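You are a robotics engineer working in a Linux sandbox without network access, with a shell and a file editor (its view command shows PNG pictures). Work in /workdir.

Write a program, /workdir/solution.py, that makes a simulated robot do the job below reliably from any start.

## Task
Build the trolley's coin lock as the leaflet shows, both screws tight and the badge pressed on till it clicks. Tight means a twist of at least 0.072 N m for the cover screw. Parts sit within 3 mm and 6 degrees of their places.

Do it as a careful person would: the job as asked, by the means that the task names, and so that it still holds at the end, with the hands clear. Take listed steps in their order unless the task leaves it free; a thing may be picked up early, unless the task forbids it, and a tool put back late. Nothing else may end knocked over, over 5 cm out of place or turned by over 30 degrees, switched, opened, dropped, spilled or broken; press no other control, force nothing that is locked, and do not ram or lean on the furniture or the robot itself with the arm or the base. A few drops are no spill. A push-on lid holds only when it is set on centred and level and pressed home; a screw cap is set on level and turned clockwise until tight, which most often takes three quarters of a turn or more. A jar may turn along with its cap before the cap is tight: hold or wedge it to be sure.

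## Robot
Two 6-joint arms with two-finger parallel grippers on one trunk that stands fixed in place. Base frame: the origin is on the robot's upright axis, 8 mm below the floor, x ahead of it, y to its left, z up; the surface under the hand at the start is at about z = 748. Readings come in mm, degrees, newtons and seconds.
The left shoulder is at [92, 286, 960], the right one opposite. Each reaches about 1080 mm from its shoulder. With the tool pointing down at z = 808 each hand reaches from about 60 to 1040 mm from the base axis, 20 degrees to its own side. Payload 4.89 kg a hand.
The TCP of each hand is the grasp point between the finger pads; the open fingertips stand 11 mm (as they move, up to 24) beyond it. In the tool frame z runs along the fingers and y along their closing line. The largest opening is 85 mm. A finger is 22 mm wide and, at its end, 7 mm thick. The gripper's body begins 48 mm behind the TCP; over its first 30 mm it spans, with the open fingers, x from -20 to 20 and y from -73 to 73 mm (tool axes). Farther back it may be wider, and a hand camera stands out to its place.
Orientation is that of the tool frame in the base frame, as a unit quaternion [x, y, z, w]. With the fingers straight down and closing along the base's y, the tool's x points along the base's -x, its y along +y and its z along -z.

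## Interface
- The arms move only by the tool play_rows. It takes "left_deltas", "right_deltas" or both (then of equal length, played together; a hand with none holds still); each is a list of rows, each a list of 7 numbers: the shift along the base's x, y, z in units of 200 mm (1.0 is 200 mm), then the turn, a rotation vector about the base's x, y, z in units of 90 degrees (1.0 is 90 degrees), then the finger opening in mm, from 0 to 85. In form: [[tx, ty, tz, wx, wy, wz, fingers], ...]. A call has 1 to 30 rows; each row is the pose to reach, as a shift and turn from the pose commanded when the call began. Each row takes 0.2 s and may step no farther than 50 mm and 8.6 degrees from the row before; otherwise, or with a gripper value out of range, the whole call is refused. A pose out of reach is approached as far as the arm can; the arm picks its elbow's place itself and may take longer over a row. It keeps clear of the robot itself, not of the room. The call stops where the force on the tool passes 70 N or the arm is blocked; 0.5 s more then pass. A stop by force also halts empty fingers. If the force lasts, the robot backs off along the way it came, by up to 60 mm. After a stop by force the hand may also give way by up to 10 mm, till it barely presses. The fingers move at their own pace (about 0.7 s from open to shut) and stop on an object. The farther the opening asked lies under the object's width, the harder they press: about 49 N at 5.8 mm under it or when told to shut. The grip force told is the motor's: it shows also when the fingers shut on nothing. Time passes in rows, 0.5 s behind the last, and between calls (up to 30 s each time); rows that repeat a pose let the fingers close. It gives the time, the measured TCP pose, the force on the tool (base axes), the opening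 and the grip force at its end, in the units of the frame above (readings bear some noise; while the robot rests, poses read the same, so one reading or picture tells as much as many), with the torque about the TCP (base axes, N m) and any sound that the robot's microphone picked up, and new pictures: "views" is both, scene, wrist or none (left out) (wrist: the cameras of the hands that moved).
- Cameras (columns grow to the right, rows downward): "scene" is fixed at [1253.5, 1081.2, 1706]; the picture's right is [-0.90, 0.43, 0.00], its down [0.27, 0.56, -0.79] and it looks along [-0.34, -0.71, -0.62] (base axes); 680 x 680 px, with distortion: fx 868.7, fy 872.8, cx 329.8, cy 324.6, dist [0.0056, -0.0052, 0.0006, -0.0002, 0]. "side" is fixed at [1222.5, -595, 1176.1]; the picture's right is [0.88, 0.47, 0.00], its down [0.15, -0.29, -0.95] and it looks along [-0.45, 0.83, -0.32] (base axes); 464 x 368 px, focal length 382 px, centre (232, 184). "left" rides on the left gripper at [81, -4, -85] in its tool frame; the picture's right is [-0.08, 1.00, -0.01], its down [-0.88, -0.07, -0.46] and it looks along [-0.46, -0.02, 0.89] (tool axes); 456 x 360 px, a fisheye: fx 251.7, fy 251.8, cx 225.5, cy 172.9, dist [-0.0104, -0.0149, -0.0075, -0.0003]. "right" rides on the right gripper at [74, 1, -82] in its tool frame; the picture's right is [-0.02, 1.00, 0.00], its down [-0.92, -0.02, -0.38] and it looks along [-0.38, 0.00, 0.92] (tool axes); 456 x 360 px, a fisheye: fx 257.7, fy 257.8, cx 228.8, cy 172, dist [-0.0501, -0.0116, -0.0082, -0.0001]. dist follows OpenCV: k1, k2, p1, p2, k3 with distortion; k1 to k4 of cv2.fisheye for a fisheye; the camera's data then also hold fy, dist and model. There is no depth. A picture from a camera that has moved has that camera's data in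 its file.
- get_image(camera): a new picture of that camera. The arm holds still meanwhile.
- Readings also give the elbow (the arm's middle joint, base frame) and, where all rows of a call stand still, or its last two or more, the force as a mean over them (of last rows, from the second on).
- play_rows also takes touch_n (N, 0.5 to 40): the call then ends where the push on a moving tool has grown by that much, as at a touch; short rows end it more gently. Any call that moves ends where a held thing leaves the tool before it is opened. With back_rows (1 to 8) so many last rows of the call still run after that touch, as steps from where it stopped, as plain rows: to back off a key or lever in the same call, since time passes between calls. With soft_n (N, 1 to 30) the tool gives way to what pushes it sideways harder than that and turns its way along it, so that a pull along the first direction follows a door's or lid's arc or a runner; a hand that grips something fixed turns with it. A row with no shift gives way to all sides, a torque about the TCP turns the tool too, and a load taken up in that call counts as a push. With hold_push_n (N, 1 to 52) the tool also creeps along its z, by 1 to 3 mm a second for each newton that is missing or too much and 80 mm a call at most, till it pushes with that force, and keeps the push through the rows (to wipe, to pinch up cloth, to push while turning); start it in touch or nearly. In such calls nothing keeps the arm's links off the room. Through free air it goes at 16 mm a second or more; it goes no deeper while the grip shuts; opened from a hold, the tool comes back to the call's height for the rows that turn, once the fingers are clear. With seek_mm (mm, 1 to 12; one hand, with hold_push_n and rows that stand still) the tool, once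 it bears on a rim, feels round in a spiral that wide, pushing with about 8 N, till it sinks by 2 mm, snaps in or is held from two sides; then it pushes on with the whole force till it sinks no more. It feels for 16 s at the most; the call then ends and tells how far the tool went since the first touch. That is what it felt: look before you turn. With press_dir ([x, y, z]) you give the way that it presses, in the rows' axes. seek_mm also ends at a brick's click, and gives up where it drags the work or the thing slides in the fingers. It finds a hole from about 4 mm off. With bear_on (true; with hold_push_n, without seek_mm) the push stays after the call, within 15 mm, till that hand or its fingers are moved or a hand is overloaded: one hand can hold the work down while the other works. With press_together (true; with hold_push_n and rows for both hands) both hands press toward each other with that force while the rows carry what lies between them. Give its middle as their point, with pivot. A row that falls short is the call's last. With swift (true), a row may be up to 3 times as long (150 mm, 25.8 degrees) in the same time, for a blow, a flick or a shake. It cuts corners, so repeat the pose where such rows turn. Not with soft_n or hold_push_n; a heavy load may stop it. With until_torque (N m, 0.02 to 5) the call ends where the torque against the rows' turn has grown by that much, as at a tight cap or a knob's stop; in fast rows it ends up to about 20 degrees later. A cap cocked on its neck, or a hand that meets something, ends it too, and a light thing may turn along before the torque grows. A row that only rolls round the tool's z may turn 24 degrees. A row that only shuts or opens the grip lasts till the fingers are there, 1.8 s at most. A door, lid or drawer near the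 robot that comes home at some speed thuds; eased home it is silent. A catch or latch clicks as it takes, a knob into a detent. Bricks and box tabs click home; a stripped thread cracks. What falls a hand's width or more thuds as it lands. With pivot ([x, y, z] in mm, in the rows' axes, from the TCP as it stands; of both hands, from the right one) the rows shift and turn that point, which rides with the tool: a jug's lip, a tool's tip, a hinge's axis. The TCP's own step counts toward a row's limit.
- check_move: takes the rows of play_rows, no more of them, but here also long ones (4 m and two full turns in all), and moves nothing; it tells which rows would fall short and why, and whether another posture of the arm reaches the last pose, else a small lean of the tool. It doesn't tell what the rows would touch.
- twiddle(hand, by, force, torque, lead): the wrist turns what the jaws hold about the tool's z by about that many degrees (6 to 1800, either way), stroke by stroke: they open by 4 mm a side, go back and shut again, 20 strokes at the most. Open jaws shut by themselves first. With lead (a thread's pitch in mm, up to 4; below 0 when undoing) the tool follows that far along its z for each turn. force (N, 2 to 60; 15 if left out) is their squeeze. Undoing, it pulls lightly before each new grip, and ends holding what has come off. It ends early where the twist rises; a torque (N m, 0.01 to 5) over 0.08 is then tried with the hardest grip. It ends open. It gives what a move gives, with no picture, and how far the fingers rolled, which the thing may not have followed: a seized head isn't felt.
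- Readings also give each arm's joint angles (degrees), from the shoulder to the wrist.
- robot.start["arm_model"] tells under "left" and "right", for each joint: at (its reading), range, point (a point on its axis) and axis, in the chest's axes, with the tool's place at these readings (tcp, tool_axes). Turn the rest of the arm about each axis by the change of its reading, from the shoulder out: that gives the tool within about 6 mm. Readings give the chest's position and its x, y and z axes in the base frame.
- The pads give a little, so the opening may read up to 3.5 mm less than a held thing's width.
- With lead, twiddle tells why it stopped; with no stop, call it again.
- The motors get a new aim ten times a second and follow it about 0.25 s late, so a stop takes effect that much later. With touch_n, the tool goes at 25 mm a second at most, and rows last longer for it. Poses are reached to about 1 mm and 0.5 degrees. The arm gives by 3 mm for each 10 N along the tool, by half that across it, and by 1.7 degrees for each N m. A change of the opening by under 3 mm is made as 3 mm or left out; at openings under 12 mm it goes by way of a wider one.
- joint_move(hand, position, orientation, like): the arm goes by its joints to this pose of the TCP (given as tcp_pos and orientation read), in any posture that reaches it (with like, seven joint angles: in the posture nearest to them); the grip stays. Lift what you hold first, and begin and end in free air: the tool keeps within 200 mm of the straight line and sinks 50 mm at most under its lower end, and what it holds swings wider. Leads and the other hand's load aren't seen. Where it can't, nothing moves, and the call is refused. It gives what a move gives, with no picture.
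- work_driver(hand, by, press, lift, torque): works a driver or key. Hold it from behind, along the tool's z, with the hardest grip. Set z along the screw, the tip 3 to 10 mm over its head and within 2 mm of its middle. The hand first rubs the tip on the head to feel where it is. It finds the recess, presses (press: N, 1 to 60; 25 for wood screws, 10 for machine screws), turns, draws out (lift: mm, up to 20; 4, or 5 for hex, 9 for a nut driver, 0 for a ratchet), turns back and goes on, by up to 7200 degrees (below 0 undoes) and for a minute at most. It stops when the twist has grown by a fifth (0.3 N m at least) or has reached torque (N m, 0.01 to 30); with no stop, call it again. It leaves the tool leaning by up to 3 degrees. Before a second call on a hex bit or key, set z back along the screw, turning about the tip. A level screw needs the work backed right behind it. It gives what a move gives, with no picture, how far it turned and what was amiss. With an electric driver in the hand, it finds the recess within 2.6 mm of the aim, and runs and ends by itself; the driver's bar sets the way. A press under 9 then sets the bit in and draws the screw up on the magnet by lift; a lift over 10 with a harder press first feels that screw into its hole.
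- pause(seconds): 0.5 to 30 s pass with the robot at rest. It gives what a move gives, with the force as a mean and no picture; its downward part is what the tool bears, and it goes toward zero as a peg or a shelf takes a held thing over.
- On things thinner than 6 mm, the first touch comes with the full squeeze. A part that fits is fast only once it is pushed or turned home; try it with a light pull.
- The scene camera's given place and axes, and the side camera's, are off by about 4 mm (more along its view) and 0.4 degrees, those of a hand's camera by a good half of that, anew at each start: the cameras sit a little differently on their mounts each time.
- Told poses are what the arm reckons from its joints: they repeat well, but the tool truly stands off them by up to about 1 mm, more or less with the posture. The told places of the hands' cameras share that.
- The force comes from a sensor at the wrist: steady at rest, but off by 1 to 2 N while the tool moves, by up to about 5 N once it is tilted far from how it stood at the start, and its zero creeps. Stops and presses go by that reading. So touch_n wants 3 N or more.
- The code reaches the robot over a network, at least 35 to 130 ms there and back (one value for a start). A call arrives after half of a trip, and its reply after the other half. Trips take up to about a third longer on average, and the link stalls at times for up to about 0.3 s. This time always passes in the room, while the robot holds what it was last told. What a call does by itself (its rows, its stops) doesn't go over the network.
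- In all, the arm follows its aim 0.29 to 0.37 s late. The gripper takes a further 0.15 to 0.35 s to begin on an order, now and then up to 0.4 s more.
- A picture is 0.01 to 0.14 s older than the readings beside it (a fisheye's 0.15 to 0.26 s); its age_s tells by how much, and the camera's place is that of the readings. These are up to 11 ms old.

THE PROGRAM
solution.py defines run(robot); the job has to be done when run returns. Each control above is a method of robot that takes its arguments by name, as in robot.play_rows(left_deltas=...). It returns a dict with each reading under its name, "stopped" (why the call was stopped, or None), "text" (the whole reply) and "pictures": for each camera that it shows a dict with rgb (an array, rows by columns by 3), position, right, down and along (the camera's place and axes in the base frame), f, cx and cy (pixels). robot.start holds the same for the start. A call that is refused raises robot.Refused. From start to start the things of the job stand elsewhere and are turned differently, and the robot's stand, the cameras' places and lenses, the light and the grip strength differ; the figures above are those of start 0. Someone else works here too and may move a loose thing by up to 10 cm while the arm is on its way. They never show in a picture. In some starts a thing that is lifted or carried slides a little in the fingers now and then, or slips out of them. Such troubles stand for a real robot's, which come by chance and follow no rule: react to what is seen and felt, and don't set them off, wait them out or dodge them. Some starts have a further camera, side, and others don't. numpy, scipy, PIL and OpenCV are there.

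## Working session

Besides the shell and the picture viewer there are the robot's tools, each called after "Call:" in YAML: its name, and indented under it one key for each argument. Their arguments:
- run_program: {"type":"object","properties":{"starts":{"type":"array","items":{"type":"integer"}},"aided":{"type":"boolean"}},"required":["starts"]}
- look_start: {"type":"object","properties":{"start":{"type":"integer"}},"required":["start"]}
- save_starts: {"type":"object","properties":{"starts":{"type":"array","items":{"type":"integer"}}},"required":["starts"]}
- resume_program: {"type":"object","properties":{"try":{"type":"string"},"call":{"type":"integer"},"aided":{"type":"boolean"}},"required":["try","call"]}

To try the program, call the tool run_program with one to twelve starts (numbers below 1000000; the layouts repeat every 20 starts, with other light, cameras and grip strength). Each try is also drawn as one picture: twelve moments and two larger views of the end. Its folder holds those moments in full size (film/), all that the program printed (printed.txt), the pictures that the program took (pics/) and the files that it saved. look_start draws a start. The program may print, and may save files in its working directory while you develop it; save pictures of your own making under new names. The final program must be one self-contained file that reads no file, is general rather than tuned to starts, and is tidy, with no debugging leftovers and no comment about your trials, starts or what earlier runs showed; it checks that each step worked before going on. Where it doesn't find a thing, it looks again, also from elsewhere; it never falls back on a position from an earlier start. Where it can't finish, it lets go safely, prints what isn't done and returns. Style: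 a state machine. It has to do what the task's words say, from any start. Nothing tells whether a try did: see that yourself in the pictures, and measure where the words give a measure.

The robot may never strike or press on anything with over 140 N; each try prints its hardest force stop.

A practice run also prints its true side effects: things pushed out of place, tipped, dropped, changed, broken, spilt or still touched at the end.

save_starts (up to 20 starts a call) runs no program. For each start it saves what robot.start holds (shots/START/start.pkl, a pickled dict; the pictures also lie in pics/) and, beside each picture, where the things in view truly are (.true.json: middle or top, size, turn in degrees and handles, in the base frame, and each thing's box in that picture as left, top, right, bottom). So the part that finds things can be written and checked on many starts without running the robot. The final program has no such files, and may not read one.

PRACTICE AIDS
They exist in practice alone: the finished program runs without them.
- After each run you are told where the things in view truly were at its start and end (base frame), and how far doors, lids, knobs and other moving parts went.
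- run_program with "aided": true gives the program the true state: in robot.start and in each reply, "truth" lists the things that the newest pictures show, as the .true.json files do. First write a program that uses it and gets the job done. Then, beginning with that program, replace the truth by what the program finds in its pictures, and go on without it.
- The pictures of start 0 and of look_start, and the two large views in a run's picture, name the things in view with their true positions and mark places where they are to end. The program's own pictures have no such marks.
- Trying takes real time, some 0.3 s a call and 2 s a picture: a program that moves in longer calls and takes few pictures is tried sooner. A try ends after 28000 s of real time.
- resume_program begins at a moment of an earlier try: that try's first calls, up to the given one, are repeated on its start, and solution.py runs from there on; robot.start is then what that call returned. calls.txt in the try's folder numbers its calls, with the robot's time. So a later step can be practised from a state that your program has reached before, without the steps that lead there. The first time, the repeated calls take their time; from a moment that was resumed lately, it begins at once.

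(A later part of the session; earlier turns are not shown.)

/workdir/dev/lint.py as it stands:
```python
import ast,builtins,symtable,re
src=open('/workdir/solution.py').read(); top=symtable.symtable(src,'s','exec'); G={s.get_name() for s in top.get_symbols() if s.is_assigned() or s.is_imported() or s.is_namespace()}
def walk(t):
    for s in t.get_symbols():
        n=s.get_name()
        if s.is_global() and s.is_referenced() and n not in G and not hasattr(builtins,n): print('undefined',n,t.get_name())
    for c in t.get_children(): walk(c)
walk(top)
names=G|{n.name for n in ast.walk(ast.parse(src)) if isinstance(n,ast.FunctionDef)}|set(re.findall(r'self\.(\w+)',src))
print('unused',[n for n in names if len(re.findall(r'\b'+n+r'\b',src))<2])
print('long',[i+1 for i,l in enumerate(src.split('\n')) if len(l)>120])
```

View /workdir/tmp/a.png

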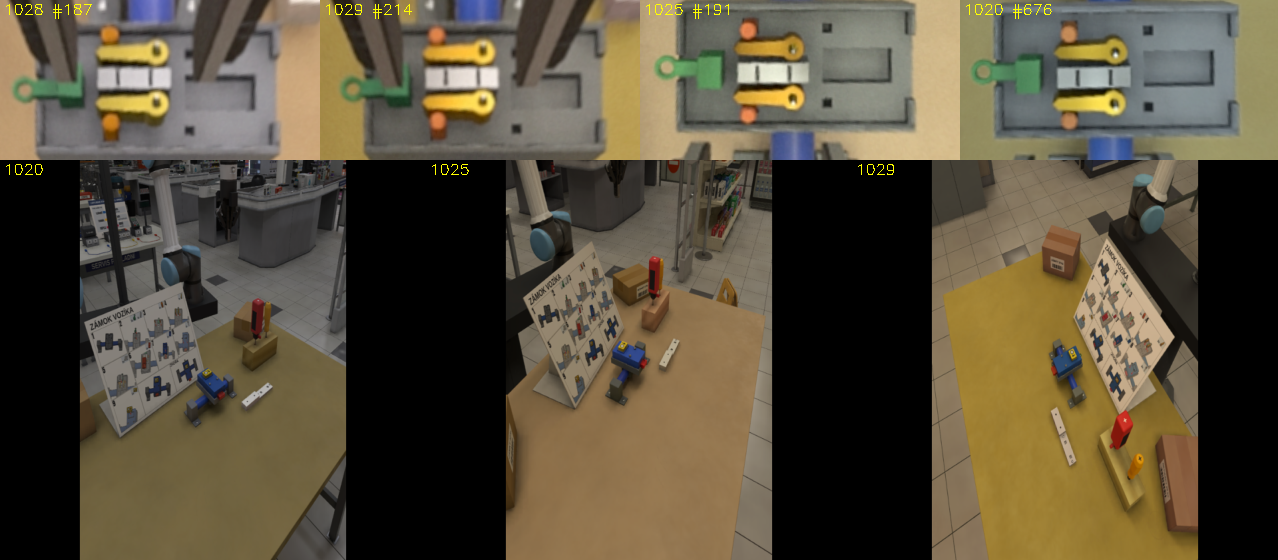

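```bash
cd /workdir && cmp solution.py runs/060_start1029/solution.py && echo "identical to tested" && python dev/lint.py; grep -nE "open\(|pickle|truth|tracer|sys\.path|imwrite" solution.py; grep -n "print(" solution.py; head -24 solution.py
```

```text
identical to tested
unused []
long []
2063:                print(f"Trouble: {trouble}")
2319:        print("Not done:", ", ".join(undone + ["press the badge on"]))
"""Builds the trolley's coin lock.

It seats the parts in the leaflet's order, tightens both screws with the electric driver and presses the badge on.
Things are found by fitting their edges to the pictures of the hand cameras, and seated by touch.
The class Job at the end is the state machine; all that stands before it serves its states.
"""

import contextlib
import copy
import functools
import itertools
import math
from dataclasses import dataclass, field, replace

import cv2
import numpy as np
from scipy import fft, ndimage
from scipy.sparse.csgraph import dijkstra
from scipy.spatial import cKDTree
from scipy.spatial.transform import Rotation


# ---------------------------------------------------------------------------
# Poses: 4 x 4 matrices, in mm and degrees
```

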